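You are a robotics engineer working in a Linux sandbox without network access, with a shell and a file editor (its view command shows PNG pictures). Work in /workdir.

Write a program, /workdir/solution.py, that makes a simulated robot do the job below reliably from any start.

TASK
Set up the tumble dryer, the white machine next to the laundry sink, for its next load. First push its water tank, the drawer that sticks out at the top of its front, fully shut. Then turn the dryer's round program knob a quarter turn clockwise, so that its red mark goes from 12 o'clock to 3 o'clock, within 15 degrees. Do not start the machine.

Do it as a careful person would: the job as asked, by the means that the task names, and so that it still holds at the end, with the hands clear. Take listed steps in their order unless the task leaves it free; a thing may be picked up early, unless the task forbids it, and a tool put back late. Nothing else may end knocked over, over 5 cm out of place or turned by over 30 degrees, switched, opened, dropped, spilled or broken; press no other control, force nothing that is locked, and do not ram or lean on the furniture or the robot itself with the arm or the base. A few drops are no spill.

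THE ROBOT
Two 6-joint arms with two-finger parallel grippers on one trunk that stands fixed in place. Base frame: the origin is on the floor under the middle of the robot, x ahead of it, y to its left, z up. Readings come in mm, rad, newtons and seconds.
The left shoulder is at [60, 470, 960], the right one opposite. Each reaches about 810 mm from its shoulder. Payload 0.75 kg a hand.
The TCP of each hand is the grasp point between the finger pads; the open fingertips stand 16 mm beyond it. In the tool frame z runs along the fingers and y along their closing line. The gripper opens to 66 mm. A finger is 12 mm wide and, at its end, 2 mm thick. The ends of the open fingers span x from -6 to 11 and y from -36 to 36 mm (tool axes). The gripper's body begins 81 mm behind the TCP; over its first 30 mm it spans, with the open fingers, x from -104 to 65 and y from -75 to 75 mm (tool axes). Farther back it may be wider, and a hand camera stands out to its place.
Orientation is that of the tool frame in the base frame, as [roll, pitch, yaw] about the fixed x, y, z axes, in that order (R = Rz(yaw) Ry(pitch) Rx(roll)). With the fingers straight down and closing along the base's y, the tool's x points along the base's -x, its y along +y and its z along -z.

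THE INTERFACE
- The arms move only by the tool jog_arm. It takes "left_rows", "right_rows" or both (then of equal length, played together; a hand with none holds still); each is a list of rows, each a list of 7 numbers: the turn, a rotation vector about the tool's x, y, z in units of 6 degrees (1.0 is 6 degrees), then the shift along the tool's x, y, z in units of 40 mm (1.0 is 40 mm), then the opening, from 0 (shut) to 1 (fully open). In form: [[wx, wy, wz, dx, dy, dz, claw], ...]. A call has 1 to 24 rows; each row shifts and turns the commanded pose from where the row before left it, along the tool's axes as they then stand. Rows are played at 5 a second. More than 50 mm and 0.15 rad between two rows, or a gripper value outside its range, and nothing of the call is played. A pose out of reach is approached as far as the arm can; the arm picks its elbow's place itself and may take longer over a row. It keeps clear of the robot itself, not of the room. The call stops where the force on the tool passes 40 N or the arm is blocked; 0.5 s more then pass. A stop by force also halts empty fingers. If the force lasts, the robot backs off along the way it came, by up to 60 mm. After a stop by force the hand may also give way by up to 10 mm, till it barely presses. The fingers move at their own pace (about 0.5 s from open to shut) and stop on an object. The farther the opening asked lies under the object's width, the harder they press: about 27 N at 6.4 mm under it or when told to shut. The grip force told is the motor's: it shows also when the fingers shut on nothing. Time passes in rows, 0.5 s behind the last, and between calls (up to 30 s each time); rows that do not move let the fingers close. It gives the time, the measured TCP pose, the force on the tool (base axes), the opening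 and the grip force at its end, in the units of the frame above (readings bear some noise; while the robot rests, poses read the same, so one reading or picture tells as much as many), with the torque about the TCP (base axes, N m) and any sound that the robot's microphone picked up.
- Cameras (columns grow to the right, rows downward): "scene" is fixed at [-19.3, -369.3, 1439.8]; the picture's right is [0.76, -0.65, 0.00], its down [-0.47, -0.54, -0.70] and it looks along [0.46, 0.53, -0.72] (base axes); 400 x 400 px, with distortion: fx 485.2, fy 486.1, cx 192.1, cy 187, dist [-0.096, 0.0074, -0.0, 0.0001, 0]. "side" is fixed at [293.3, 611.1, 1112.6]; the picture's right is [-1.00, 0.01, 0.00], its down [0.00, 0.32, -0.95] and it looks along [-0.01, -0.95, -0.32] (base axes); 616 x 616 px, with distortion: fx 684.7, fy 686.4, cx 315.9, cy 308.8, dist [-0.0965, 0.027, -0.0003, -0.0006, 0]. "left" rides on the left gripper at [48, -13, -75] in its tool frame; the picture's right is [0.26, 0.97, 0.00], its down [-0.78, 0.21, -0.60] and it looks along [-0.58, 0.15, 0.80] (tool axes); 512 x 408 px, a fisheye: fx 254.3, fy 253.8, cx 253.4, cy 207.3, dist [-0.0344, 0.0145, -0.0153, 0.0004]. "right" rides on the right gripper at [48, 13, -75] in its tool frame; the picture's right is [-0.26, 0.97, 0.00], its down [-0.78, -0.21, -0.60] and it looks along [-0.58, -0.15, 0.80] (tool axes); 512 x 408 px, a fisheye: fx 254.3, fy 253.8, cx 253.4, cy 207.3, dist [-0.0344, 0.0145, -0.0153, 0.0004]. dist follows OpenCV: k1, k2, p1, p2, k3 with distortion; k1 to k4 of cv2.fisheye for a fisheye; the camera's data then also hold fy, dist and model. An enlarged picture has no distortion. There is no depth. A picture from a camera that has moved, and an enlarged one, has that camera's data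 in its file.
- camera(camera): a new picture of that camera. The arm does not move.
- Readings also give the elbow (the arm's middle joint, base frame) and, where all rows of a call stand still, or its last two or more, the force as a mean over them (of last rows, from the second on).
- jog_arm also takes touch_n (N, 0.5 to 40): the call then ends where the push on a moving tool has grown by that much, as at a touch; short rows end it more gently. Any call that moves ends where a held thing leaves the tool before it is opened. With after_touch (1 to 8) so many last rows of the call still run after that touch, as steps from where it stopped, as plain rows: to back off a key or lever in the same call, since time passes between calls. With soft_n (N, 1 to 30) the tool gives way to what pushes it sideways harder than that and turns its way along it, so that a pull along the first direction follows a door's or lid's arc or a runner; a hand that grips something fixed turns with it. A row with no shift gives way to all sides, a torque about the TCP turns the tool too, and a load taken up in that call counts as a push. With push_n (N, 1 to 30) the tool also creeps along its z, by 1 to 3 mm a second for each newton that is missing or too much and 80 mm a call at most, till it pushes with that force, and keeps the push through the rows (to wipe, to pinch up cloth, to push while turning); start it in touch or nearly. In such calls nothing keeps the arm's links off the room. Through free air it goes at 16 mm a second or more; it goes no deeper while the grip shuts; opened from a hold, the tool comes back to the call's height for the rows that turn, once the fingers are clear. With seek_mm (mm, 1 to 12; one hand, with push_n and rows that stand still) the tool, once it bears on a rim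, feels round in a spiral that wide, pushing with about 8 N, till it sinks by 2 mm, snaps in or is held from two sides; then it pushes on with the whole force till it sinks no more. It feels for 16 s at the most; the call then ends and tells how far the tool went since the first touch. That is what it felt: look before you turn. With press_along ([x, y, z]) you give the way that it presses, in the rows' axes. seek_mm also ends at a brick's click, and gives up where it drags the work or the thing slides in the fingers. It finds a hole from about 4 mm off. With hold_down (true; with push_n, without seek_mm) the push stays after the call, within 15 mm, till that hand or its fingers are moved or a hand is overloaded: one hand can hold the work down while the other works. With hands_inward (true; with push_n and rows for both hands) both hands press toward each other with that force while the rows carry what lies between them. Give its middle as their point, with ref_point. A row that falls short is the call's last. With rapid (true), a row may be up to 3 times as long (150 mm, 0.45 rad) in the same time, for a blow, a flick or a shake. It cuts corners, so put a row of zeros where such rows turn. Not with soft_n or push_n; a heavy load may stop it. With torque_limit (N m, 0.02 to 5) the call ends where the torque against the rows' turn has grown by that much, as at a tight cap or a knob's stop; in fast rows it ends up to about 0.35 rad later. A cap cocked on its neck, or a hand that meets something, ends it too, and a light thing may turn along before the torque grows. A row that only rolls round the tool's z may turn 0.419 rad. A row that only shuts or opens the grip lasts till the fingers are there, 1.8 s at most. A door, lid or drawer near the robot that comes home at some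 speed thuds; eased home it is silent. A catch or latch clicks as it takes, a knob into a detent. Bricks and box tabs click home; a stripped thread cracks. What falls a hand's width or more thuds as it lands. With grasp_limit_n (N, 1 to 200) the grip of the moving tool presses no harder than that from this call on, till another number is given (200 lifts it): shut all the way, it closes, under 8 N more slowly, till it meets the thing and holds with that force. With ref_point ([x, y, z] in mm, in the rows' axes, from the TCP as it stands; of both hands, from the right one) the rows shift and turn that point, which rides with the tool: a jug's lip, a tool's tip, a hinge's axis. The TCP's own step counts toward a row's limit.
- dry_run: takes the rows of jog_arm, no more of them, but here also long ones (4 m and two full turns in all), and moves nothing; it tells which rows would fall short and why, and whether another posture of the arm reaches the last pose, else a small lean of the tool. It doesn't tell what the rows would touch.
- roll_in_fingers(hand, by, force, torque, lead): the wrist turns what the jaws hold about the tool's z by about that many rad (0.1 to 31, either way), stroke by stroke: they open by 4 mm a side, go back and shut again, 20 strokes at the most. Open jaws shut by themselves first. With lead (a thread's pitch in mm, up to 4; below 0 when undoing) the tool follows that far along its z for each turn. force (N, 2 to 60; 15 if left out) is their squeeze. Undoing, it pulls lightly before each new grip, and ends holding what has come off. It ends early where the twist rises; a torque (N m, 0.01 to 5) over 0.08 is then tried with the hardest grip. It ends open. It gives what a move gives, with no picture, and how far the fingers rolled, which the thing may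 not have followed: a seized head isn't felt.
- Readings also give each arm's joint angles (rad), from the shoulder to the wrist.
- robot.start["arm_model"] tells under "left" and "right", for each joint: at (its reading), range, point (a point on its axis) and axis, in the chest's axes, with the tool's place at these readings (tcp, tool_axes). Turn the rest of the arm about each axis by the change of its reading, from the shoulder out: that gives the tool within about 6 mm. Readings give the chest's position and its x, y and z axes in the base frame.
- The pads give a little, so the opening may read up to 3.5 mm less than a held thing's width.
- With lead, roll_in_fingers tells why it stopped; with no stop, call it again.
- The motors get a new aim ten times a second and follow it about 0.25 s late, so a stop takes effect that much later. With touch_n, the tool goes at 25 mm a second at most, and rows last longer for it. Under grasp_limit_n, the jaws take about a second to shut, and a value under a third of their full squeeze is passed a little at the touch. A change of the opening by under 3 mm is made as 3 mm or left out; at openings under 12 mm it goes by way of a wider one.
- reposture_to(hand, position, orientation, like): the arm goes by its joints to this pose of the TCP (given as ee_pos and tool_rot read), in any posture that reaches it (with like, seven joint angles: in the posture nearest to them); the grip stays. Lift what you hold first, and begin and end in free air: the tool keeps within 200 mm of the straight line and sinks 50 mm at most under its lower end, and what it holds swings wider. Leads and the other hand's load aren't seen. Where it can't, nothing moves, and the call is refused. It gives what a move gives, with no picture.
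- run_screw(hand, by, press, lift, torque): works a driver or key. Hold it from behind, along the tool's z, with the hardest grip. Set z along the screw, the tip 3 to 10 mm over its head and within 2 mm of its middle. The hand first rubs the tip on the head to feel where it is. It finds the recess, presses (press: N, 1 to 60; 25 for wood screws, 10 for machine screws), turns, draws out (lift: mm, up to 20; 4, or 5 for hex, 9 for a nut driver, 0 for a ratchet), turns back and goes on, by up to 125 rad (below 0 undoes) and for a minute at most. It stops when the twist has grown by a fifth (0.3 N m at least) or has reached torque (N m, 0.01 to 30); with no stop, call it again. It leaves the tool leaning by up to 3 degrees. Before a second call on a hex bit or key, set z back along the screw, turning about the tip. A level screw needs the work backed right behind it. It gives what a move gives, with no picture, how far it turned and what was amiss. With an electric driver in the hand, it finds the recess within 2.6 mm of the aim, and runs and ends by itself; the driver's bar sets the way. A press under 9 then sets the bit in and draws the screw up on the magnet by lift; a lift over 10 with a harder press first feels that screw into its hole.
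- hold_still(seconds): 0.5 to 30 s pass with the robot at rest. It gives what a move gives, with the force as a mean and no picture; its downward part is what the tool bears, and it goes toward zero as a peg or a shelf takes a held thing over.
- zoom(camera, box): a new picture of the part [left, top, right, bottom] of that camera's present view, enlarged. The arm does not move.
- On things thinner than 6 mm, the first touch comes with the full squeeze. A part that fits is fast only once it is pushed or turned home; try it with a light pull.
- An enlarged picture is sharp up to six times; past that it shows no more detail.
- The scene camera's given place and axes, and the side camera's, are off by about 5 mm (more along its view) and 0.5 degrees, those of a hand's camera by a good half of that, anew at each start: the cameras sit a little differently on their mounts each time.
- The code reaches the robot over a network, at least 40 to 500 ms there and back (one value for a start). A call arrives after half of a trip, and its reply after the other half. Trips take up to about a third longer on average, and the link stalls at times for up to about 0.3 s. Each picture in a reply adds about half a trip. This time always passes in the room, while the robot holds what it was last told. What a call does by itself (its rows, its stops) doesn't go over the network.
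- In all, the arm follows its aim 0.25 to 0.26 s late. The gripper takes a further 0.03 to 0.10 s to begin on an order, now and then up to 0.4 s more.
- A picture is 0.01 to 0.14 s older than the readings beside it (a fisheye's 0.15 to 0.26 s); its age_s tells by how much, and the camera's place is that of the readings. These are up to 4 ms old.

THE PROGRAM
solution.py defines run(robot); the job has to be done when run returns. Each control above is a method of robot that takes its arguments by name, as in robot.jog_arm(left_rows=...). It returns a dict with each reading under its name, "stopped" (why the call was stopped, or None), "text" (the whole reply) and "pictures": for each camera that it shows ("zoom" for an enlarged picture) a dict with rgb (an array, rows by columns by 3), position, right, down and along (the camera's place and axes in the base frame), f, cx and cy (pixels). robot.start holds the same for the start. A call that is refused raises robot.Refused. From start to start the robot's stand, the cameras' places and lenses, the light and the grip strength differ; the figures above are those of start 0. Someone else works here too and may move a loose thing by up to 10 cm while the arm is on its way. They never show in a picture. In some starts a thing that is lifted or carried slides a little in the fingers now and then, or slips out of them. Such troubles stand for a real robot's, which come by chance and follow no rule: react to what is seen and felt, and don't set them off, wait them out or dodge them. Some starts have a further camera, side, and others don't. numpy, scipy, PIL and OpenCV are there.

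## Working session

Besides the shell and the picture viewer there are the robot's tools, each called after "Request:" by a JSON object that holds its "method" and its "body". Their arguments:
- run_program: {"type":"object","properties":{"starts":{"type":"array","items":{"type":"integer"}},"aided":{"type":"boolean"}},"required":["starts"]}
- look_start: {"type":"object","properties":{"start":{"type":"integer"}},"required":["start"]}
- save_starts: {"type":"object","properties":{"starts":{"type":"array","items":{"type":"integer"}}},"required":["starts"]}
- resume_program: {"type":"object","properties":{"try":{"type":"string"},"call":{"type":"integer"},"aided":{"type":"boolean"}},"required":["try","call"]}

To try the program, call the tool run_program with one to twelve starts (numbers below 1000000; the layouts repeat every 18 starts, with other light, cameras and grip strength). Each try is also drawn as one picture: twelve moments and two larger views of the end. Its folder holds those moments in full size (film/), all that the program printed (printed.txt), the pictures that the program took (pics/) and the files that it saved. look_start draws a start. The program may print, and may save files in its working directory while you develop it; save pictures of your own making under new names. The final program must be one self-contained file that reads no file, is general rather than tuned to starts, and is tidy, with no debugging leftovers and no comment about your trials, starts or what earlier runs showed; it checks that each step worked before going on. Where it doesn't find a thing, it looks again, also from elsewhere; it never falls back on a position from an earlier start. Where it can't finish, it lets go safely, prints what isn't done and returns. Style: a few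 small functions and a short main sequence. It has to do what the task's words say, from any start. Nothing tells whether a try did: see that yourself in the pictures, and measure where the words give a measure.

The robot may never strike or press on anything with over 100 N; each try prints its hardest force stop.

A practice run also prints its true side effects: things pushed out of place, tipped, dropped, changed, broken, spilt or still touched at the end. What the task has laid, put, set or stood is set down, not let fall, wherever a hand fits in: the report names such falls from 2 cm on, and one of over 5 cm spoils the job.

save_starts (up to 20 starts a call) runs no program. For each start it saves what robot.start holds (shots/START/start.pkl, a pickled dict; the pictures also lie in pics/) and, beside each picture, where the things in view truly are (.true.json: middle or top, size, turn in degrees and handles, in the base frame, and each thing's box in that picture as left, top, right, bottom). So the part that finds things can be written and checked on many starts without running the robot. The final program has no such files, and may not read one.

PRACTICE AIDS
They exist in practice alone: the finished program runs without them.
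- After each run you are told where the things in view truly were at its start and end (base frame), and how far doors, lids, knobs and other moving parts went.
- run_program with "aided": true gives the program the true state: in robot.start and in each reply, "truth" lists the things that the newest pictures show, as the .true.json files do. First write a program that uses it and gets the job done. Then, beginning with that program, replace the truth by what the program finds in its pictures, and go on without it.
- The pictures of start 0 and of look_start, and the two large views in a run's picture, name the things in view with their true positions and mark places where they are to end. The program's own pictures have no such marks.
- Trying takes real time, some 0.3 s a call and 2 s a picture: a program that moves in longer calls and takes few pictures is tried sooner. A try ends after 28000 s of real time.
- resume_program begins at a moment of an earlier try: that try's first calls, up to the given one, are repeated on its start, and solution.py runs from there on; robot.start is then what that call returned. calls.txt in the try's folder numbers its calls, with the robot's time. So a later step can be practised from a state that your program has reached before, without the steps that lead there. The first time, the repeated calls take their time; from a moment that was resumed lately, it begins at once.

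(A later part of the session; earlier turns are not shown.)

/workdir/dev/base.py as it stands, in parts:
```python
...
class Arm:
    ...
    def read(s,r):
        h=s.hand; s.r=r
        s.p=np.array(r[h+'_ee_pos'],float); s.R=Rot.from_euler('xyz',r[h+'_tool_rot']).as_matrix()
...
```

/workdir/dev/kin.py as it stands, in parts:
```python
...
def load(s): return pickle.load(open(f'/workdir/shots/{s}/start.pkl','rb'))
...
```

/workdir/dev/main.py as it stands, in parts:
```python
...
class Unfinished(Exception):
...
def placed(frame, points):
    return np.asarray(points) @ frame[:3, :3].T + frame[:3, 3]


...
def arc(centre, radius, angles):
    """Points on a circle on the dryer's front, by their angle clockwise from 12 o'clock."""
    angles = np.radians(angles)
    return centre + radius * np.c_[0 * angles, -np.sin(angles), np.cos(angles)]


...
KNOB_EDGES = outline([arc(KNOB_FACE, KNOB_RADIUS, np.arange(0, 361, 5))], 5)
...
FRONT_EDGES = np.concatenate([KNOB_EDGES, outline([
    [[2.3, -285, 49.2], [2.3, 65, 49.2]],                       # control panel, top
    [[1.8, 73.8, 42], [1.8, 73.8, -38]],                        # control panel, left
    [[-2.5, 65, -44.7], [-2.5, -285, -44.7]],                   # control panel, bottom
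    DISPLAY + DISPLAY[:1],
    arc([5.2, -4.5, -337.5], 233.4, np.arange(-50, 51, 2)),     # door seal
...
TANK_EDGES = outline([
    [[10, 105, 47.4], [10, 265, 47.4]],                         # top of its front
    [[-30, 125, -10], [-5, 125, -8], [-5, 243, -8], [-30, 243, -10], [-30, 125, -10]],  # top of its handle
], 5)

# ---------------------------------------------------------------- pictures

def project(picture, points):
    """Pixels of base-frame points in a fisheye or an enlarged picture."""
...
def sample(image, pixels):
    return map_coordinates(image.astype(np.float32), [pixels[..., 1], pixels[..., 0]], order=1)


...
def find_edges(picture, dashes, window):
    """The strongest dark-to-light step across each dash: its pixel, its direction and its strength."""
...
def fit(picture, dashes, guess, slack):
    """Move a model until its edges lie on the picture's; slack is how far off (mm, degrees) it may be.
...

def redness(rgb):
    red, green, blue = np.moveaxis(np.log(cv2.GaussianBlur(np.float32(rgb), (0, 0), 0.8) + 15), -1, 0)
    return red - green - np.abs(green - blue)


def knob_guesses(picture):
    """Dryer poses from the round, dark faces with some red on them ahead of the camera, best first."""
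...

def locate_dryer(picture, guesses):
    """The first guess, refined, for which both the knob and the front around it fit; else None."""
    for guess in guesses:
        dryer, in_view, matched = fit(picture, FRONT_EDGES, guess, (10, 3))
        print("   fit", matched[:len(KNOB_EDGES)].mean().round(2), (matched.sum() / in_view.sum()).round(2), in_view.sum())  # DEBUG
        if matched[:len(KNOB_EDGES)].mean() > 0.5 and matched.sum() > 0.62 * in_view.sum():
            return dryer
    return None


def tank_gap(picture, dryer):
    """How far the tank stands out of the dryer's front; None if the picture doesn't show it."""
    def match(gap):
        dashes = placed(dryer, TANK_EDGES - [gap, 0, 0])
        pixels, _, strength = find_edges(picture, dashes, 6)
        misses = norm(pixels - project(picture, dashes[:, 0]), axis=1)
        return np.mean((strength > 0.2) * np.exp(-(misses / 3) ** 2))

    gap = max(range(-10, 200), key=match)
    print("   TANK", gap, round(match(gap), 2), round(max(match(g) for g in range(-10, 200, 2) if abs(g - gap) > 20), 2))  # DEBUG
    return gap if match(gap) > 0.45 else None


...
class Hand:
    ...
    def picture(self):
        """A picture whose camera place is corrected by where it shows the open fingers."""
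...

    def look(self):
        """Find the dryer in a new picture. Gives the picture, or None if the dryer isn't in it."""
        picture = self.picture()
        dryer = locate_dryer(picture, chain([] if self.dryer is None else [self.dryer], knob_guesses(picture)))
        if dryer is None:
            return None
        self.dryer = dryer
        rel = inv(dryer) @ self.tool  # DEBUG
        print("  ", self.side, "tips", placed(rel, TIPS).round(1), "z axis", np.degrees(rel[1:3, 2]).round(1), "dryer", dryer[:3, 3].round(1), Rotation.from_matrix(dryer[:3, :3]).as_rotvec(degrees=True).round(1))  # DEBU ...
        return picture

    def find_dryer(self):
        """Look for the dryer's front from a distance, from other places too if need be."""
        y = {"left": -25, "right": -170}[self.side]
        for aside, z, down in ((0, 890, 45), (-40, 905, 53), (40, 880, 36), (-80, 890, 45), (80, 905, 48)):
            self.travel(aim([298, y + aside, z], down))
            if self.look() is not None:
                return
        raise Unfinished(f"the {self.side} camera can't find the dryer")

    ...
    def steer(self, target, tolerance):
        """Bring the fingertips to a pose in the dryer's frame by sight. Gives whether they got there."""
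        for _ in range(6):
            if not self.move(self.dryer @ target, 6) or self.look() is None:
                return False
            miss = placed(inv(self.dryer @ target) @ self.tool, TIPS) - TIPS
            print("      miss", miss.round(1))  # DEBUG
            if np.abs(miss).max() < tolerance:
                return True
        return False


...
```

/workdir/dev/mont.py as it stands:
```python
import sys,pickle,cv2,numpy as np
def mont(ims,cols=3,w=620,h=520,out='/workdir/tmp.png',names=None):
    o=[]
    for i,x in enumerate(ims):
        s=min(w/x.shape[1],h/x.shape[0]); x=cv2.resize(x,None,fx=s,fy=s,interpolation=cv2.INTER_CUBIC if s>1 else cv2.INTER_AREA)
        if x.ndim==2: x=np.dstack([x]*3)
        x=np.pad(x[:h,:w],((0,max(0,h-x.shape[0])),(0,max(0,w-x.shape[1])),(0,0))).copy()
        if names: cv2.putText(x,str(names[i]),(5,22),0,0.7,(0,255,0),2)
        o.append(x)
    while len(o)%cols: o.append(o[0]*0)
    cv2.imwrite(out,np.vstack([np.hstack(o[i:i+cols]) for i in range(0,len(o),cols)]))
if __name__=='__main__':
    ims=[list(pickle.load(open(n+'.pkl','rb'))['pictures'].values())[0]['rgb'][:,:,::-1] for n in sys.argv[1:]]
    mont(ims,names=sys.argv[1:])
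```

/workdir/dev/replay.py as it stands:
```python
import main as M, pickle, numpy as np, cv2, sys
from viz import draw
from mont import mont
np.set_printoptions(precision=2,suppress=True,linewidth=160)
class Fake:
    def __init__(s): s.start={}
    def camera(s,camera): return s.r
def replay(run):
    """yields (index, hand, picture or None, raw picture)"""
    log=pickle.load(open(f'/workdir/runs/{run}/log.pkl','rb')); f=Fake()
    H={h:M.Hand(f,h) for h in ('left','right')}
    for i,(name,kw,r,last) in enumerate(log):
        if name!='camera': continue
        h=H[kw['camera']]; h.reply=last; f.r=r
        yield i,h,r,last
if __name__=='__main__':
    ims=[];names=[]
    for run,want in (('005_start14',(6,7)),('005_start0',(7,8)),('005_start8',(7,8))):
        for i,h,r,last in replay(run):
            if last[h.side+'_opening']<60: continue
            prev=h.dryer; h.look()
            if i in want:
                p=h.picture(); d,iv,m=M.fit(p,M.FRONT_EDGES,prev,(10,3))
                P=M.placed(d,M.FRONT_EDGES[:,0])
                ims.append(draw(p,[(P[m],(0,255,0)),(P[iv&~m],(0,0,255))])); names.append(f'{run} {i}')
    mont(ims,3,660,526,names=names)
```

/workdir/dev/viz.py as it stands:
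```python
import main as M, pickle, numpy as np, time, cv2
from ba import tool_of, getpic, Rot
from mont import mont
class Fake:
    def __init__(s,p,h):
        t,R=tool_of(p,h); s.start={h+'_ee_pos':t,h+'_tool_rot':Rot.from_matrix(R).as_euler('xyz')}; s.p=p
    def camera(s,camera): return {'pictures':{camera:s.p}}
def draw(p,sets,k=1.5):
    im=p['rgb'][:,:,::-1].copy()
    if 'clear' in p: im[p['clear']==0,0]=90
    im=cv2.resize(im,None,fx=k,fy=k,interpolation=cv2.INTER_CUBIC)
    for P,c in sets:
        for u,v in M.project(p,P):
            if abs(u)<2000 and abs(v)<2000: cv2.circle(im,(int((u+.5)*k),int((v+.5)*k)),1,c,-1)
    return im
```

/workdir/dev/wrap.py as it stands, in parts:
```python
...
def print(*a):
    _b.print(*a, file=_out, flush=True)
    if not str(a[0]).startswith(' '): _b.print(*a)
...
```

View /workdir/runs/007_start13/film.png

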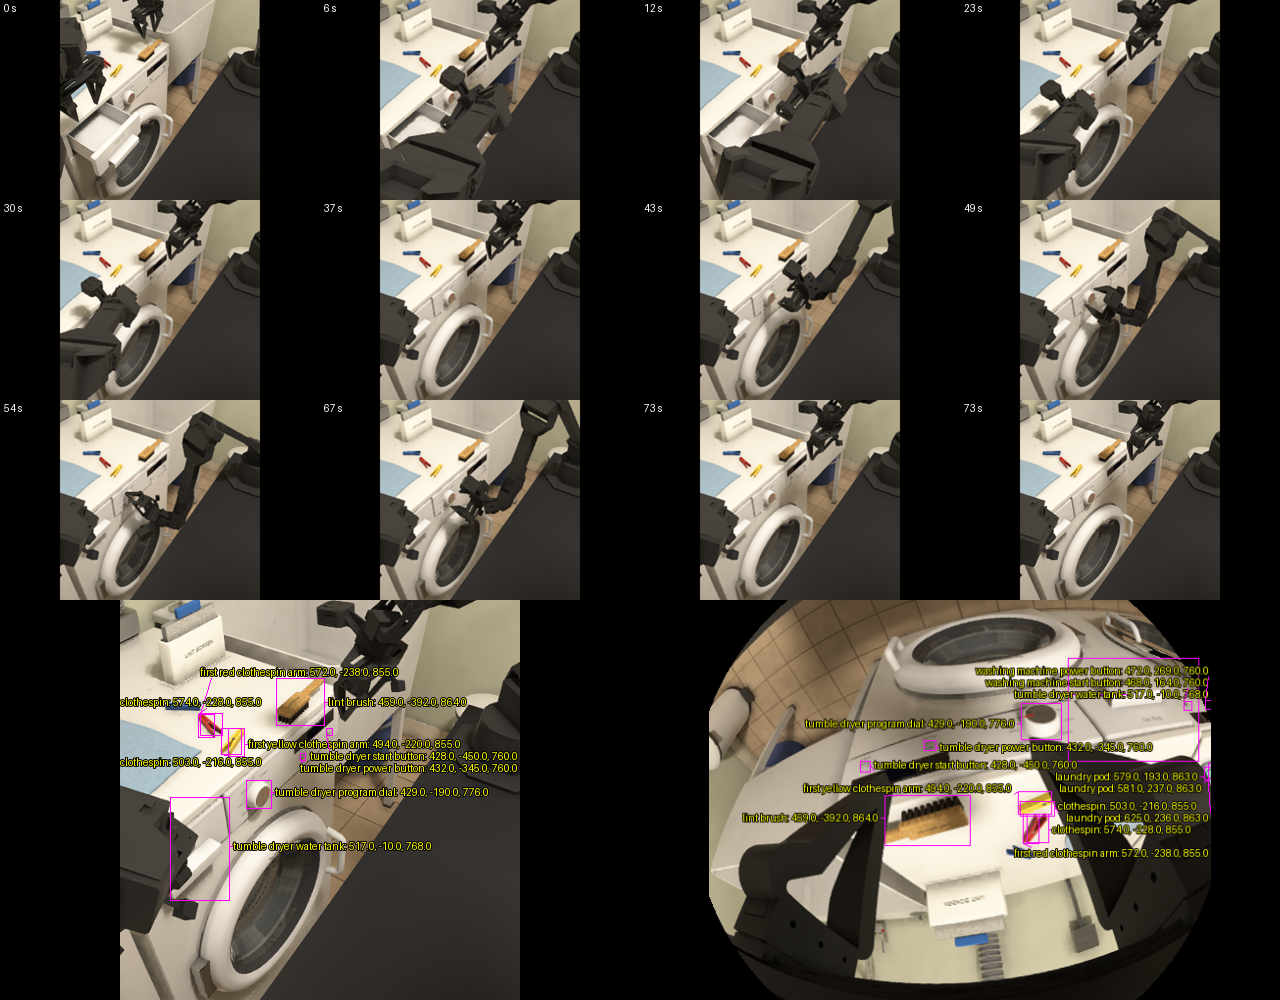

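```bash
cd /workdir/dev && cat > t11.py <<'EOF'
from replay import *
ims=[];names=[]
for run,want in (('007_start13',(0,1,2)),('007_start17',(0,1,2))):
    for i,h,r,last in replay(run):
        if i>max(want): break
        h.look()
        if i in want:
            p=h.picture(); d,iv,m=M.fit(p,M.FRONT_EDGES,h.dryer if h.dryer is not None else next(M.knob_guesses(p)),(10,3))
            print('>>',d[:3,3],M.Rotation.from_matrix(d[:3,:3]).as_rotvec(degrees=True))
            P=M.placed(d,M.FRONT_EDGES[:,0]); sets=[(P[m],(0,255,0)),(P[iv&~m],(0,0,255))]
            g=M.tank_gap(p,d)
            if g is not None: sets.append((M.placed(d,M.TANK_EDGES[:,0]-[g,0,0]),(255,0,255)))
            ims.append(draw(p,sets)); names.append(f'{run} {i}')
mont(ims,3,660,526,names=names)
EOF
python t11.py | grep -v "fit "
```

```text
   fingers [ 2.4 -1.7 -1.7] 0.98
   guesses [(0.77, array([ 410., -193.,  778.])), (0.75, array([ 400., -186.,  786.])), (0.72, array([ 420., -201.,  770.]))]
   fingers [ 2.4 -1.7 -1.7] 0.98
   guesses [(0.77, array([ 410., -193.,  778.])), (0.75, array([ 400., -186.,  786.])), (0.72, array([ 420., -201.,  770.]))]
>> [ 414.43 -180.6   783.02] [ 3.21 10.82  0.73]
   TANK 20 0.22 0.22
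   fingers [ 2.7 -1.7 -1.7] 0.95
   guesses [(0.77, array([ 413., -194.,  779.])), (0.75, array([ 403., -189.,  788.])), (0.72, array([ 423., -200.,  769.]))]
   left tips [-147.9  121.8  122.5] z axis [  1.6 -45.1] dryer [ 433.5 -195.3  778.8] [ 1.3  0.7 -4.2]
   fingers [ 2.7 -1.7 -1.7] 0.95
>> [ 433.42 -195.27  778.87] [ 1.35  0.71 -4.2 ]
   TANK 118 0.59 0.36
   fingers [ 2.5 -1.5 -1.5] 0.94
   left tips [-162.6  110.3  122.3] z axis [ -0.5 -40.7] dryer [ 434.6 -195.4  779. ] [ 1.5  0.7 -4. ]
   fingers [ 2.5 -1.5 -1.5] 0.94
>> [ 434.59 -195.36  779.  ] [ 1.48  0.72 -4.01]
   TANK 119 0.75 0.36
   fingers [-1.3  0.7  2. ] 0.95
   guesses [(0.82, array([ 425., -162.,  791.])), (0.82, array([ 437., -168.,  785.])), (0.74, array([ 448., -175.,  776.]))]
   left tips [-163.1  132.2  112.1] z axis [  3.1 -39.7] dryer [ 454.7 -166.8  786. ] [-2.3  0.7 -2.3]
   fingers [-1.3  0.8  2. ] 0.94
>> [ 454.83 -166.92  785.91] [-2.37  0.68 -2.4 ]
   TANK 119 0.74 0.34
   fingers [-1.   0.6  2.2] 0.98
   left tips [-163.2  113.5  119.6] z axis [  0.4 -39.9] dryer [ 453.9 -167.1  784.7] [-2.3  1.  -2.3]
   fingers [-1.   0.6  2.2] 0.98
>> [ 453.95 -167.1   784.65] [-2.35  0.98 -2.32]
   TANK 119 0.75 0.46
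   fingers [-0.8  0.9  2.3] 1.0
   left tips [-166.3  115.2  117.3] z axis [  0.7 -40.2] dryer [ 454.6 -166.7  784.6] [-2.3  1.1 -2.3]
   fingers [-0.8  0.9  2.3] 1.0
>> [ 454.53 -166.73  784.58] [-2.34  1.08 -2.34]
   TANK 0 0.88 0.26
```

View /workdir/tmp.png

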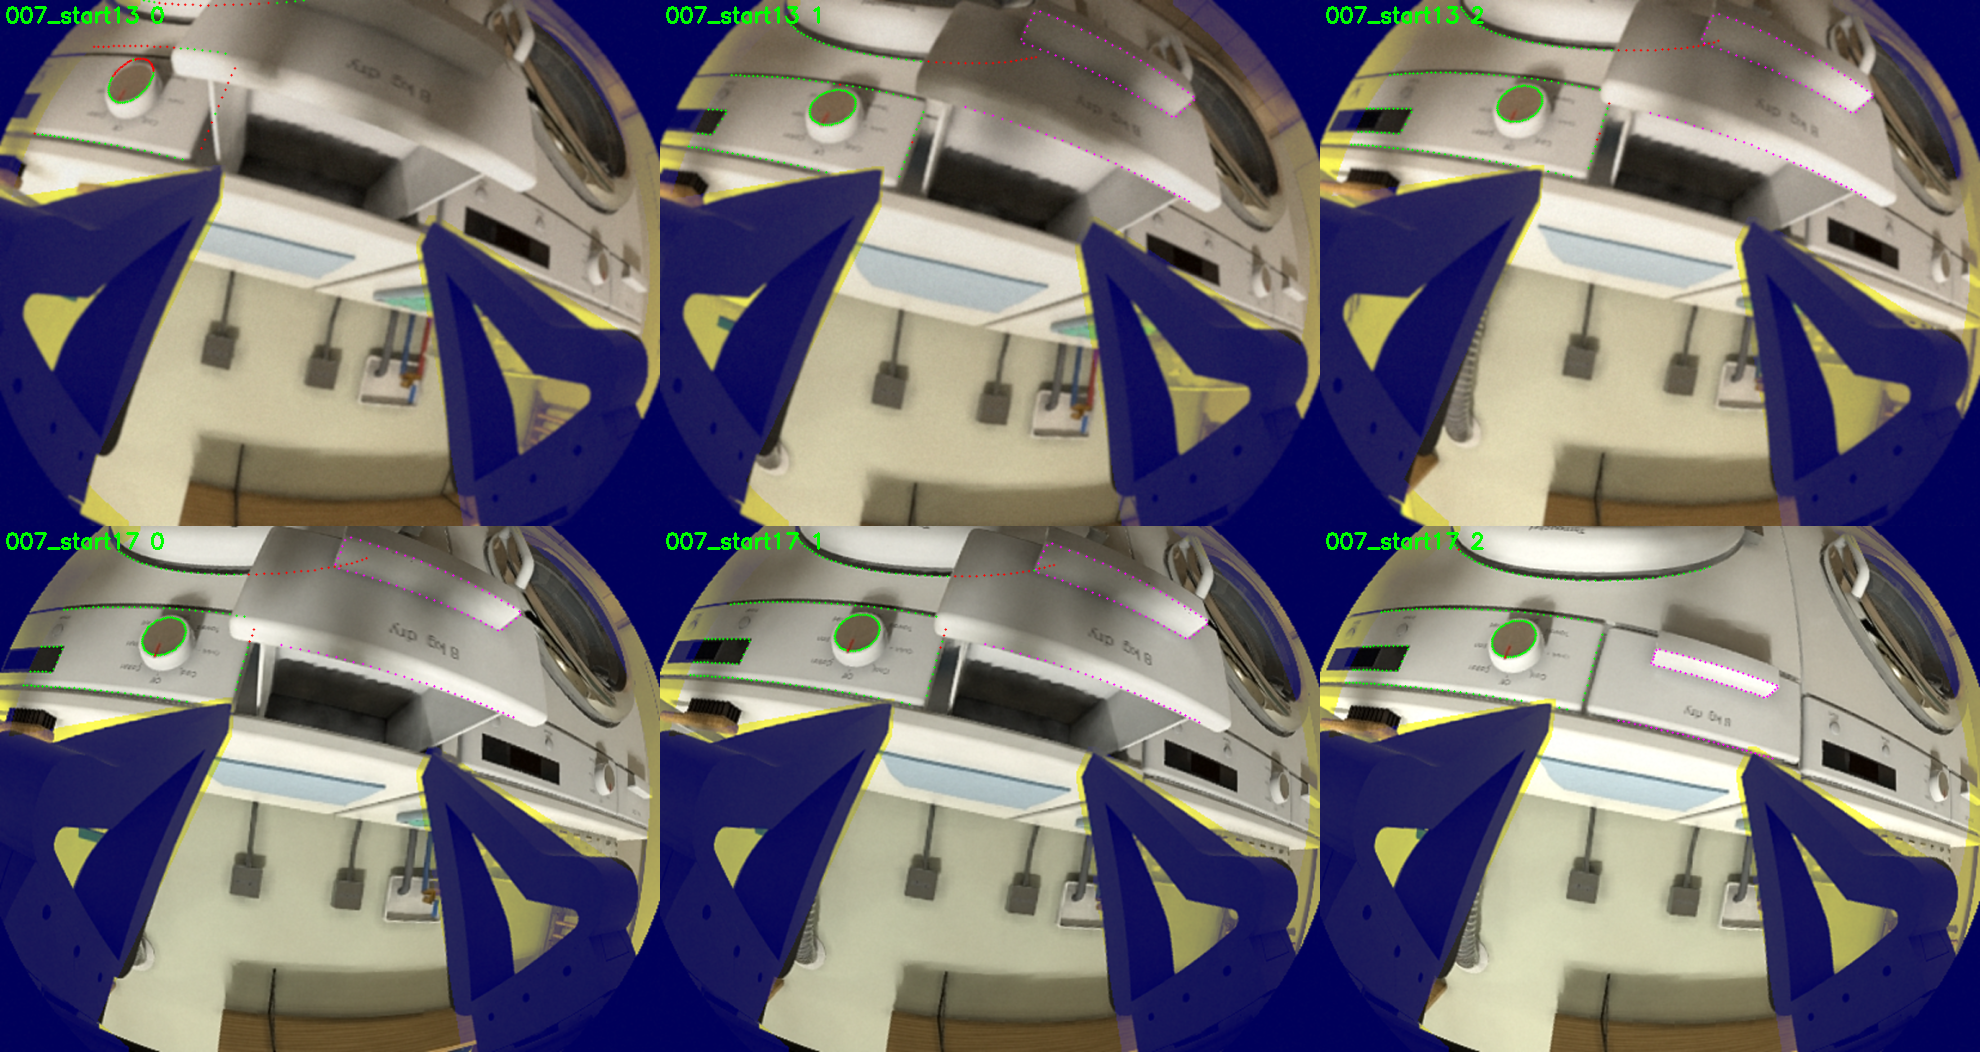

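```bash
cd /workdir/dev && python - <<'EOF'
s=open('main.py').read()
a=s.index('def locate_dryer'); b=s.index('def tank_gap')
s=s[:a]+'''def locate_dryer(picture, guesses, share):
    """The first guess, refined, for which that share of both the knob's and the front's edges fit; else None."""
    for guess in guesses:
        dryer, in_view, matched = fit(picture, FRONT_EDGES, guess, (10, 3))
        print("   fit", matched[:len(KNOB_EDGES)].mean().round(2), (matched.sum() / max(1, in_view.sum())).round(2))  # DEBUG
        if matched[:len(KNOB_EDGES)].mean() > share and matched.sum() > share * in_view.sum():
            return dryer
    return None


'''+s[b:]
s=s.replace('match(gap) > 0.45','match(gap) > 0.55')
s=s.replace('''    def look(self):
        """Find the dryer in a new picture. Gives the picture, or None if the dryer isn't in it."""
        picture = self.picture()
        dryer = locate_dryer(picture, chain([] if self.dryer is None else [self.dryer], knob_guesses(picture)))
''','''    def look(self, close=False):
        """Find the dryer in a new picture. Gives the picture, or None if the dryer isn't in it.

        Close up, where the hand shades the knob, it is only followed from where it was last seen.
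        """
        picture = self.picture()
        last_seen = [] if self.dryer is None else [self.dryer]
        if close:
            dryer = locate_dryer(picture, last_seen, 0.5)
        else:
            dryer = locate_dryer(picture, chain(last_seen, knob_guesses(picture)), 0.73)
''').replace('or self.look() is None:\n                return False','or self.look(close=True) is None:\n                return False')
s=s.replace('{"left": -25, "right": -170}','{"left": -45, "right": -170}')
s=s.replace('''def redness(rgb):
    red, green, blue = np.moveaxis(np.log(cv2.GaussianBlur(np.float32(rgb), (0, 0), 0.8) + 15), -1, 0)
''','''def redness(rgb):
    """How purely red each pixel is, with the picture's colour cast taken out."""
    logs = np.log(cv2.GaussianBlur(np.float32(rgb), (0, 0), 0.8) + 15)
    red, green, blue = np.moveaxis(logs - np.percentile(logs, 85, axis=(0, 1)), -1, 0)
''')
open('main.py','w').write(s)
EOF
cat > stress.py <<'EOF'
from replay import *
import io,contextlib,glob,os,sys
from multiprocessing import Pool
def degrade(rgb,kind,rng):
    x=rgb.astype(np.float32)
    if 'blur' in kind: x=cv2.GaussianBlur(x,(0,0),1.0)
    if 'dark' in kind: x*=0.55
    if 'bright' in kind: x*=1.35
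    if 'blue' in kind: x*=[0.85,1,1.15]
    if 'warm' in kind: x*=[1.12,1,0.85]
    if 'noise' in kind: x+=rng.normal(0,6,x.shape)
    return np.clip(x,0,255).astype(np.uint8)
def job(a):
    run,kind=a; rng=np.random.default_rng(0); out=[]; nr=0
    for i,h,r,last in replay(run):
        p=r['pictures'][h.side]; p['rgb']=degrade(p['rgb'],kind,rng)
        close=h.dryer is not None and h.side=='right' and M.placed(M.inv(h.dryer)@h.tool,M.TIPS)[0]>-55
        first=h.dryer is None
        with contextlib.redirect_stdout(io.StringIO()):
            p=h.look(close)
            if p is None: out.append('X'); continue
            if first:
                pts=np.array([M.arc(M.KNOB_FACE,q,np.arange(-10,11)) for q in range(9,22)]); out.append('r%.2f'%M.sample(M.redness(p['rgb']),M.project(p,M.placed(h.dryer,pts))).max())
            elif close: out.append('.'); tip=M.placed(M.inv(h.dryer)@h.tool,M.TIPS)
            else: out.append(str((M.tank_gap if h.side=='left' else M.mark_angle)(p,h.dryer)))
    return f"{run} {kind:16s} {' '.join(out)} {tip.round(1) if '.' in out else ''}"
if __name__=='__main__':
    runs=sorted(os.path.basename(d) for d in glob.glob(f'/workdir/runs/{sys.argv[1]}_start*'))
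    with Pool(os.cpu_count()) as P:
        for l in P.imap(job,[(r,k) for r in runs for k in sys.argv[2:]]): print(l)
EOF
nproc; time OMP_NUM_THREADS=1 python stress.py 007 none blur+blue dark+noise bright+warm dark+blur
```

```text
2
007_start13 none             X r0.35 119 1 r0.39 0 . . . 91 [-4.8  0.8 -0.9]
007_start13 blur+blue        X r0.29 121 1 r0.30 0 . . . 91 [-4.9  0.7 -0.8]
007_start13 dark+noise       X r0.36 120 1 r0.54 0 . . . 90 [-4.7  0.8 -0.8]
007_start13 bright+warm      X r0.49 119 1 r0.56 0 . . . 90 [-5.   0.7 -0.9]
007_start13 dark+blur        X r0.28 None 1 r0.29 0 . . . 91 [-4.9  0.7 -0.8]
007_start14 none             r0.48 119 0 r0.52 0 . . . 91 [-5.2  2.2 -0.3]
007_start14 blur+blue        r0.39 119 1 r0.42 0 . . . 91 [-5.5  2.1 -0.3]
007_start14 dark+noise       r0.45 118 0 r0.58 0 . . . 91 [-5.3  2.1 -0.3]
007_start14 bright+warm      r0.60 118 0 r0.58 0 . . . 91 [-5.3  2.2 -0.3]
007_start14 dark+blur        r0.37 119 1 r0.42 0 . . . 91 [-5.5  2.1 -0.3]
007_start15 none             r0.34 120 0 r0.45 0 . . . 90 [-4.7  1.5 -0.2]
007_start15 blur+blue        r0.27 120 1 r0.36 0 . . . 91 [-4.9  1.5 -0.2]
007_start15 dark+noise       r0.40 120 0 r0.50 -1 . . . 90 [-4.7  1.5 -0.2]
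007_start15 bright+warm      r0.39 119 1 r0.61 0 . . . 90 [-4.8  1.5 -0.2]
007_start15 dark+blur        r0.27 120 1 r0.36 0 . . . 91 [-4.9  1.4 -0.2]
007_start17 none             r0.45 119 0 r0.60 0 . . . 90 [-4.8  2.4 -0.7]
007_start17 blur+blue        r0.36 120 2 r0.47 0 . . . 91 [-5.2  2.3 -0.7]
007_start17 dark+noise       r0.46 119 0 r0.64 0 . . . 91 [-4.8  2.4 -0.7]
007_start17 bright+warm      r0.57 119 1 r0.69 0 . . . 90 [-4.8  2.4 -0.7]
007_start17 dark+blur        r0.35 120 1 r0.46 0 . . . 91 [-5.1  2.3 -0.7]
007_start5 none             r0.44 120 0 r0.59 0 . . . 91 [-5.5  1.7 -2. ]
007_start5 blur+blue        r0.34 120 0 r0.48 0 . . . 91 [-5.7  1.7 -2. ]
007_start5 dark+noise       r0.55 119 0 r0.71 0 . . . 91 [-5.5  1.7 -2. ]
007_start5 bright+warm      r0.50 119 0 r0.73 0 . . . 91 [-5.5  1.7 -2. ]
007_start5 dark+blur        r0.34 120 1 r0.47 0 . . . 91 [-5.7  1.7 -2. ]
007_start9 none             r0.38 119 -1 r0.51 0 . . . 90 [-5.5  1.3 -1. ]
007_start9 blur+blue        r0.31 119 0 r0.40 0 . . . 91 [-5.6  1.3 -1. ]
007_start9 dark+noise       r0.39 119 0 r0.55 0 . . . 90 [-5.5  1.4 -1. ]
007_start9 bright+warm      r0.51 118 0 r0.57 0 . . . 90 [-5.5  1.3 -1. ]
007_start9 dark+blur        r0.30 119 0 r0.39 0 . . . 91 [-5.6  1.3 -1. ]
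real	0m22.235s
user	0m43.302s
sys	0m0.298s
```

```bash
cd /workdir/dev && cat > t12.py <<'EOF'
from stress import *
from scipy.signal import find_peaks
for run in sorted(os.path.basename(d) for d in glob.glob('/workdir/runs/007_start*')):
  for kind in ('none','dark+blur','dark+noise'):
    rng=np.random.default_rng(0)
    for i,h,r,last in replay(run):
        p=r['pictures'][h.side]; p['rgb']=degrade(p['rgb'],kind,rng); first=h.dryer is None
        with contextlib.redirect_stdout(io.StringIO()): p=h.look()
        if first: continue
        gaps=np.arange(-10,200); line=f'{run} {kind:12s}'
        for th,win in ((0.2,6),(0.1,6),(0.1,9)):
            sc=[]
            for g in gaps:
                d=M.placed(h.dryer,M.TANK_EDGES-[g,0,0]); px,ac,st=M.find_edges(p,d,win); off=np.linalg.norm(px-M.project(p,d[:,0]),axis=1)
                sc.append(np.mean((st>th)*np.exp(-(off/3)**2)))
            sc=np.array(sc); pk=find_peaks(sc,distance=12)[0]; pk=pk[np.argsort(-sc[pk])][:3]; line+=f' | {gaps[pk]} {sc[pk]}'
        print(line); break
EOF
python t12.py
```

```text
007_start13 none         | [119  33  91] [0.75 0.38 0.26] | [119  32  89] [0.78 0.45 0.36] | [119  32  88] [0.77 0.44 0.35]
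007_start13 dark+blur    | [121  33  93] [0.54 0.28 0.23] | [121  33  92] [0.78 0.39 0.26] | [120  32  92] [0.77 0.39 0.25]
007_start13 dark+noise   | [120  31  93] [0.71 0.44 0.33] | [119  32  89] [0.75 0.54 0.5 ] | [120  32  89] [0.71 0.48 0.44]
007_start14 none         | [119   8  65] [0.87 0.29 0.24] | [119   9 168] [0.87 0.34 0.3 ] | [119   9  65] [0.87 0.34 0.27]
007_start14 dark+blur    | [119  -1 168] [0.88 0.29 0.16] | [119   7 191] [0.92 0.3  0.23] | [119   7 191] [0.92 0.3  0.21]
007_start14 dark+noise   | [118   5  65] [0.85 0.37 0.31] | [118  65  86] [0.86 0.46 0.45] | [118   7  65] [0.85 0.41 0.35]
007_start15 none         | [120  21 185] [0.74 0.34 0.28] | [120  21  45] [0.81 0.37 0.33] | [119  23  45] [0.73 0.36 0.32]
007_start15 dark+blur    | [120  -9  22] [0.71 0.4  0.27] | [120  22 187] [0.79 0.35 0.28] | [120  23 187] [0.72 0.32 0.26]
007_start15 dark+noise   | [120  23 102] [0.71 0.42 0.32] | [120 104  21] [0.77 0.51 0.5 ] | [120  23  -7] [0.66 0.45 0.43]
007_start17 none         | [119  -9  26] [0.75 0.46 0.33] | [119  -8  26] [0.77 0.48 0.36] | [119  -8  25] [0.76 0.48 0.36]
007_start17 dark+blur    | [120  -9  26] [0.65 0.45 0.28] | [120  -8  25] [0.78 0.46 0.33] | [120  -8  25] [0.77 0.46 0.33]
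007_start17 dark+noise   | [119  -8  26] [0.73 0.49 0.42] | [119  -8  25] [0.77 0.53 0.51] | [119  -8  26] [0.73 0.52 0.43]
007_start5 none         | [120  -6 163] [0.7  0.29 0.27] | [120 162  16] [0.72 0.33 0.32] | [120 162  -7] [0.7  0.31 0.3 ]
007_start5 dark+blur    | [120  -6  16] [0.71 0.29 0.22] | [120  -6  16] [0.75 0.29 0.27] | [120  -6  16] [0.74 0.29 0.25]
007_start5 dark+noise   | [119  15  79] [0.71 0.35 0.33] | [119  80  15] [0.71 0.49 0.47] | [119  82  54] [0.7  0.38 0.35]
007_start9 none         | [119  24  45] [0.77 0.31 0.25] | [119  24  44] [0.8  0.34 0.31] | [119  24  45] [0.77 0.33 0.3 ]
007_start9 dark+blur    | [119  24 100] [0.64 0.25 0.24] | [119  24  46] [0.78 0.32 0.27] | [119  24  46] [0.73 0.32 0.27]
007_start9 dark+noise   | [119  24  -9] [0.69 0.42 0.42] | [119 101  25] [0.75 0.52 0.47] | [120  -8  25] [0.7  0.46 0.42]
```

```bash
cd /workdir/dev && python - <<'EOF'
s=open('main.py').read()
s=s.replace('find_edges(picture, dashes, 6)','find_edges(picture, dashes, 8)').replace('np.mean((strength > 0.2) * np.exp','np.mean((strength > 0.15) * np.exp')
open('main.py','w').write(s)
import pickle,glob
for f in sorted(glob.glob('/workdir/shots/*/start.pkl'),key=lambda f:int(f.split('/')[-2])):
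    p=pickle.load(open(f,'rb'))['pictures']; print(f.split('/')[-2],[(p[h].get('model'),p[h]['rgb'].shape[:2],round(p[h]['f'])) for h in ('left','right')],end='; ')
EOF
cat > fault.py <<'EOF'

_push, _twist, _n = push_tank, twist_knob, dict(p=0, t=0)
def push_tank(hand, gap, force):
    _n['p'] += 1
    if _n['p'] > 1: return _push(hand, gap, force)
    mv = hand.move
    hand.move = lambda target, step=20, **l: True if step == 3 else mv(target, step, **l)
    _push(hand, gap, force); del hand.move
def twist_knob(hand, turn):
    global KNOB_WIDTH
    _n['t'] += 1
    KNOB_WIDTH = 30 if _n['t'] == 1 else 50
    _twist(hand, {2: 45, 3: 90}.get(_n['t'], turn))
EOF
cat main.py fault.py wrap.py > ../solution.py
```

```text
0 [('fisheye', (408, 512), 254), ('fisheye', (408, 512), 254)]; 1 [('fisheye', (408, 512), 254), ('fisheye', (408, 512), 254)]; 2 [('fisheye', (408, 512), 254), ('fisheye', (408, 512), 254)]; 3 [('fisheye', (408, 512), 254), ('fisheye', (408, 512), 254)]; 4 [('fisheye', (408, 512), 254), ('fisheye', (408, 512), 254)]; 5 [('fisheye', (408, 512), 254), ('fisheye', (408, 512), 254)]; 6 [('fisheye', (408, 512), 254), ('fisheye', (408, 512), 254)]; 7 [('fisheye', (408, 512), 254), ('fisheye', (408, 512), 254)]; 8 [('fisheye', (408, 512), 254), ('fisheye', (408, 512), 254)]; 9 [('fisheye', (408, 512), 254), ('fisheye', (408, 512), 254)]; 10 [('fisheye', (408, 512), 254), ('fisheye', (408, 512), 254)]; 11 [('fisheye', (408, 512), 254), ('fisheye', (408, 512), 254)]; 12 [('fisheye', (408, 512), 254), ('fisheye', (408, 512), 254)]; 13 [('fisheye', (408, 512), 254), ('fisheye', (408, 512), 254)]; 14 [('fisheye', (408, 512), 254), ('fisheye', (408, 512), 254)]; 15 [('fisheye', (408, 512), 254), ('fisheye', (408, 512), 254)]; 16 [('fisheye', (408, 512), 254), ('fisheye',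 (408, 512), 254)]; 17 [('fisheye', (408, 512), 254), ('fisheye', (408, 512), 254)]; 18 [('fisheye', (408, 512), 254), ('fisheye', (408, 512), 254)]; 19 [('fisheye', (408, 512), 254), ('fisheye', (408, 512), 254)]; 20 [('fisheye', (408, 512), 254), ('fisheye', (408, 512), 254)]; 21 [('fisheye', (408, 512), 254), ('fisheye', (408, 512), 254)]; 22 [('fisheye', (408, 512), 254), ('fisheye', (408, 512), 254)]; 23 [('fisheye', (408, 512), 254), ('fisheye', (408, 512), 254)]; 
```

Request:
{"method": "run_program", "body": {"starts": [13,3], "aided": true}}

```text
start 13: the program ran to its end; ended at 160 s after 81 calls; force stops 1, the hardest at 40 N; side effects: none; picture: runs/008_start13/film.png
truly, at the start (base frame, mm): tumble dryer water tank middle [397.0, -6.0, 768.0], slid to 120.0 (shut 0.0, open 200.0); tumble dryer program dial middle [429.0, -190.0, 776.0], turned to -0.0 degrees (shut 0.0, open 315.0); lint brush middle [459.0, -392.0, 864.0], turned -88.0 degrees; first yellow clothespin arm middle [494.0, -220.0, 855.0], turned to -0.0 degrees (shut 0.0, open 19.0); clothespin middle [503.0, -216.0, 855.0], turned 13.0 degrees; tumble dryer power button middle [432.0, -345.0, 760.0], slid to -0.0 (shut 0.0, open 2.0); first red clothespin arm middle [572.0, -238.0, 855.0], turned to -0.0 degrees (shut 0.0, open 19.0); tumble dryer start button middle [428.0, -450.0, 760.0], slid to -0.0 (shut 0.0, open 2.0); clothespin middle [574.0, -228.0, 855.0], turned 68.0 degrees; clothespin middle [657.0, -252.0, 855.0], turned 123.0 degrees; first blue clothespin arm middle [664.0, -260.0, 855.0], turned to -0.0 degrees (shut 0.0, open 19.0); washing machine start button middle [468.0, 164.0, 760.0], slid to -0.0 (shut 0.0, open 2.0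); lint screen middle [747.0, -396.0, 930.0], turned -92.0 degrees; laundry pod middle [579.0, 193.0, 863.0], turned -92.0 degrees; laundry pod middle [581.0, 237.0, 863.0], turned -100.0 degrees; washing machine power button middle [472.0, 269.0, 760.0], slid to -0.0 (shut 0.0, open 2.0)
truly, at the end (base frame, mm): tumble dryer water tank middle [517.0, -10.0, 768.0], slid to -0.0 (shut 0.0, open 200.0); tumble dryer program dial middle [429.0, -190.0, 776.0], turned to 90.6 degrees (shut 0.0, open 315.0); lint brush middle [459.0, -392.0, 864.0], turned -88.0 degrees; first yellow clothespin arm middle [494.0, -220.0, 855.0], turned to -0.0 degrees (shut 0.0, open 19.0); clothespin middle [503.0, -216.0, 855.0], turned 13.0 degrees; tumble dryer power button middle [432.0, -345.0, 760.0], slid to -0.0 (shut 0.0, open 2.0); washing machine start button middle [468.0, 164.0, 760.0], slid to -0.0 (shut 0.0, open 2.0); washing machine power button middle [472.0, 269.0, 760.0], slid to -0.0 (shut 0.0, open 2.0); tumble dryer start button middle [428.0, -450.0, 760.0], slid to -0.0 (shut 0.0, open 2.0); laundry pod middle [579.0, 193.0, 863.0], turned -92.0 degrees; laundry pod middle [581.0, 237.0, 863.0], turned -100.0 degrees; first red clothespin arm middle [572.0, -238.0, 855.0], turned to -0.0 degrees (shut 0.0, open 19.0); clothespin middle [574.0, -228.0, 855.0], turned 68.0 degrees; washing machine program dial middle [468.0, 424.0, 776.0], turned to -0.0 degrees (shut 0.0, open 315.0); laundry pod middle [623.0, 192.0, 863.0], turned -100.0 degrees; laundry pod middle [625.0, 236.0, 863.0], turned -84.0 degrees
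truly, parts that move: tumble dryer water tank slides from 0 (shut) to 200 (open) mm: 120 at the start, -0 to 120 on the way, -0 at the end; tumble dryer program dial turns from 0 (shut) to 315 (open) degrees: -0 at the start, -0 to 135.4 on the way, 90.6 at the end; first yellow clothespin arm turns from 0 (shut) to 19 (open) degrees: -0 at the start, -0 to -0 on the way, -0 at the end; tumble dryer power button slides from 0 (shut) to 2 (open) mm: -0 at the start, -0 to -0 on the way, -0 at the end; first red clothespin arm turns from 0 (shut) to 19 (open) degrees: -0 at the start, -0 to -0 on the way, -0 at the end; tumble dryer start button slides from 0 (shut) to 2 (open) mm: -0 at the start, -0 to -0 on the way, -0 at the end; first blue clothespin arm turns from 0 (shut) to 19 (open) degrees: -0 at the start, -0 to -0 on the way, -0 at the end; washing machine start button slides from 0 (shut) to 2 (open) mm: -0 at the start, -0 to -0 on the way, -0 at the end
The tank is shut and the knob's mark is at 3 o'clock.

start 3: the program ran to its end; ended at 155 s after 81 calls; force stops 1, the hardest at 40 N; side effects: none; picture: runs/008_start3/film.png
truly, at the start (base frame, mm): tumble dryer water tank middle [460.0, 55.0, 768.0], slid to 120.0 (shut 0.0, open 200.0); tumble dryer program dial middle [501.0, -128.0, 776.0], turned to -0.0 degrees (shut 0.0, open 315.0); washing machine start button middle [522.0, 228.0, 760.0], slid to -0.0 (shut 0.0, open 2.0); lint brush middle [543.0, -328.0, 864.0], turned -85.0 degrees; first yellow clothespin arm middle [568.0, -154.0, 855.0], turned to -0.0 degrees (shut 0.0, open 19.0); clothespin middle [577.0, -149.0, 855.0], turned 16.0 degrees; laundry pod middle [631.0, 263.0, 863.0], turned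 -89.0 degrees; washing machine power button middle [519.0, 333.0, 760.0], slid to -0.0 (shut 0.0, open 2.0); laundry pod middle [630.0, 307.0, 863.0], turned -97.0 degrees; tumble dryer power button middle [513.0, -282.0, 760.0], slid to -0.0 (shut 0.0, open 2.0); first red clothespin arm middle [647.0, -168.0, 855.0], turned to -0.0 degrees (shut 0.0, open 19.0); laundry pod middle [675.0, 264.0, 863.0], turned -97.0 degrees; clothespin middle [649.0, -158.0, 855.0], turned 71.0 degrees; laundry pod middle [674.0, 308.0, 863.0], turned -81.0 degrees; pod dish middle [697.0, 287.0, 859.0], turned -89.0 degrees; tumble dryer start button middle [515.0, -387.0, 760.0], slid to -0.0 (shut 0.0, open 2.0)
truly, at the end (base frame, mm): tumble dryer water tank middle [580.0, 58.0, 768.0], slid to -0.0 (shut 0.0, open 200.0); tumble dryer program dial middle [501.0, -128.0, 776.0], turned to 90.3 degrees (shut 0.0, open 315.0); lint brush middle [543.0, -328.0, 864.0], turned -85.0 degrees; tumble dryer power button middle [513.0, -282.0, 760.0], slid to -0.0 (shut 0.0, open 2.0); washing machine start button middle [522.0, 228.0, 760.0], slid to -0.0 (shut 0.0, open 2.0); tumble dryer start button middle [515.0, -387.0, 760.0], slid to -0.0 (shut 0.0, open 2.0); first yellow clothespin arm middle [568.0, -154.0, 855.0], turned to -0.0 degrees (shut 0.0, open 19.0); clothespin middle [577.0, -149.0, 855.0], turned 16.0 degrees; washing machine power button middle [519.0, 333.0, 760.0], slid to -0.0 (shut 0.0, open 2.0); laundry pod middle [631.0, 263.0, 863.0], turned -89.0 degrees; laundry pod middle [630.0, 307.0, 863.0], turned -97.0 degrees; first red clothespin arm middle [647.0, -168.0, 855.0], turned to -0.0 degrees (shut 0.0, open 19.0); clothespin middle [649.0,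 -158.0, 855.0], turned 71.0 degrees; laundry pod middle [675.0, 264.0, 863.0], turned -97.0 degrees; laundry pod middle [674.0, 308.0, 863.0], turned -81.0 degrees; washing machine program dial middle [508.0, 488.0, 776.0], turned to -0.0 degrees (shut 0.0, open 315.0)
truly, parts that move: tumble dryer water tank slides from 0 (shut) to 200 (open) mm: 120 at the start, -0 to 120 on the way, -0 at the end; tumble dryer program dial turns from 0 (shut) to 315 (open) degrees: -0 at the start, -0 to 135.5 on the way, 90.3 at the end; washing machine start button slides from 0 (shut) to 2 (open) mm: -0 at the start, -0 to -0 on the way, -0 at the end; first yellow clothespin arm turns from 0 (shut) to 19 (open) degrees: -0 at the start, -0 to -0 on the way, -0 at the end; washing machine power button slides from 0 (shut) to 2 (open) mm: -0 at the start, -0 to -0 on the way, -0 at the end; tumble dryer power button slides from 0 (shut) to 2 (open) mm: -0 at the start, -0 to -0 on the way, -0 at the end; first red clothespin arm turns from 0 (shut) to 19 (open) degrees: -0 at the start, -0 to -0 on the way, -0 at the end; tumble dryer start button slides from 0 (shut) to 2 (open) mm: -0 at the start, -0 to -0 on the way, -0 at the end
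The tank is shut and the knob's mark is at 3 o'clock.
```

```bash
cd /workdir && for s in 13 3; do echo == $s; grep -B4 "TANK" runs/008_start$s/debug.txt | grep "pic\|TANK" | cut -c1-100;  grep "MARK\|miss\|pushed\|\['\|\[\"" runs/008_start$s/debug.txt | sed 's/ p=\[[^]]*\]//' | cut -c1-260; done
```

```text
== 13
  # pic 1 [('water tank', 120.0), ('program dial', -0.0)]
   TANK 119 0.76 0.42
  # pic 2 [('water tank', 35.2), ('program dial', -0.0)]
   TANK 34 0.81 0.32
  # pic 3 [('water tank', -0.0), ('program dial', -0.0)]
   TANK 1 0.91 0.26
   pushed to [-45.3 184.6  17.6]
  # t=38.8 left n=24 F=[4.7, -7.6, -0.1] Mx=0.03 q7=1.264 op=4.1 g=0.2 ['heard: click', 'stopped in row 17 (left hand): the force on the tool passed its limit at 40 N (the readings are from after the stop); the commanded pose is now the me']
   pushed to [-11.6 180.4  14.3]
   MARK 0 0.6
      miss [-3.1 -4.   2.4]
      miss [-1.4  0.3  2. ]
      miss [-0.3  1.1  2.1]
   MARK 0 0.58
      miss [-9.3 -1.9 -3.7]
      miss [-1.3 -1.4  0.9]
      miss [-0.7  0.7  1.2]
      miss [-0.5 -0.6  1.9]
  # t=95.3 right n=12 F=[-2.3, 1.4, 2.6] Mx=-0.05 q7=2.536 op=51.1 g=33.1 ['heard: click']
   MARK 46 0.61
      miss [-9.3 -1.2 -4. ]
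      miss [-1.4 -1.   0.2]
      miss [-0.1  0.5  2.4]
      miss [-1.  -0.1  0.4]
  # t=123.0 right n=20 F=[-2.2, 8.3, -4.9] Mx=-0.05 q7=2.539 op=50.9 g=33.1 ['heard: click, click']
   MARK 135 0.48
      miss [-9.  -2.7 -4.6]
      miss [-0.9 -0.7  0.6]
      miss [-1.   0.3  2.4]
      miss [-0.7 -0.8  0.5]
  # t=147.2 right n=12 F=[-6.4, -9.3, 13.7] Mx=-0.03 q7=1.761 op=50.9 g=32.7 ['heard: click']
   MARK 91 0.56
== 3
  # pic 1 [('water tank', 120.0), ('program dial', -0.0)]
   TANK 118 0.89 0.31
  # pic 2 [('water tank', 40.3), ('program dial', -0.0)]
   TANK 39 0.83 0.38
  # pic 3 [('water tank', -0.0), ('program dial', -0.0)]
   TANK 0 0.87 0.26
   pushed to [-46.8 181.6  17.1]
  # t=38.3 left n=24 F=[6.7, -9.7, 0.7] Mx=0.28 q7=1.272 op=4.0 g=0.1 ['heard: click', 'stopped in row 18 (left hand): the force on the tool passed its limit at 40 N (the readings are from after the stop); the commanded pose is now the me']
   pushed to [ -9.3 179.   15.6]
   MARK 0 0.62
      miss [-4.2  3.9  0.1]
      miss [-2.3 -0.8 -1.6]
      miss [-2.2  0.6  0.5]
   MARK 0 0.59
      miss [-16.3   2.   -8. ]
      miss [-2.1 -1.6  0.2]
      miss [-0.9  0.9 -3. ]
      miss [-1.3  0.8 -0.1]
  # t=92.7 right n=12 F=[-5.1, -3.4, 6.2] Mx=-0.15 q7=2.354 op=50.5 g=33.1 ['heard: click']
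   MARK 45 0.65
      miss [-17.    1.7  -8. ]
      miss [-0.9 -1.5  1.3]
      miss [-3.   1.  -3.5]
      miss [-2.1  0.2  0.4]
  # t=119.3 right n=20 F=[-2.2, 6.6, -1.6] Mx=0.0 q7=2.368 op=50.5 g=33.5 ['heard: click, click']
   MARK 135 0.55
      miss [-17.5   2.   -7.5]
      miss [-1.  -2.1  0.7]
      miss [-1.   0.3 -3. ]
      miss [-0.8  1.4  0. ]
  # t=142.0 right n=12 F=[-8.9, -10.9, 12.0] Mx=0.05 q7=1.583 op=50.5 g=32.7 ['heard: click']
   MARK 91 0.6
```

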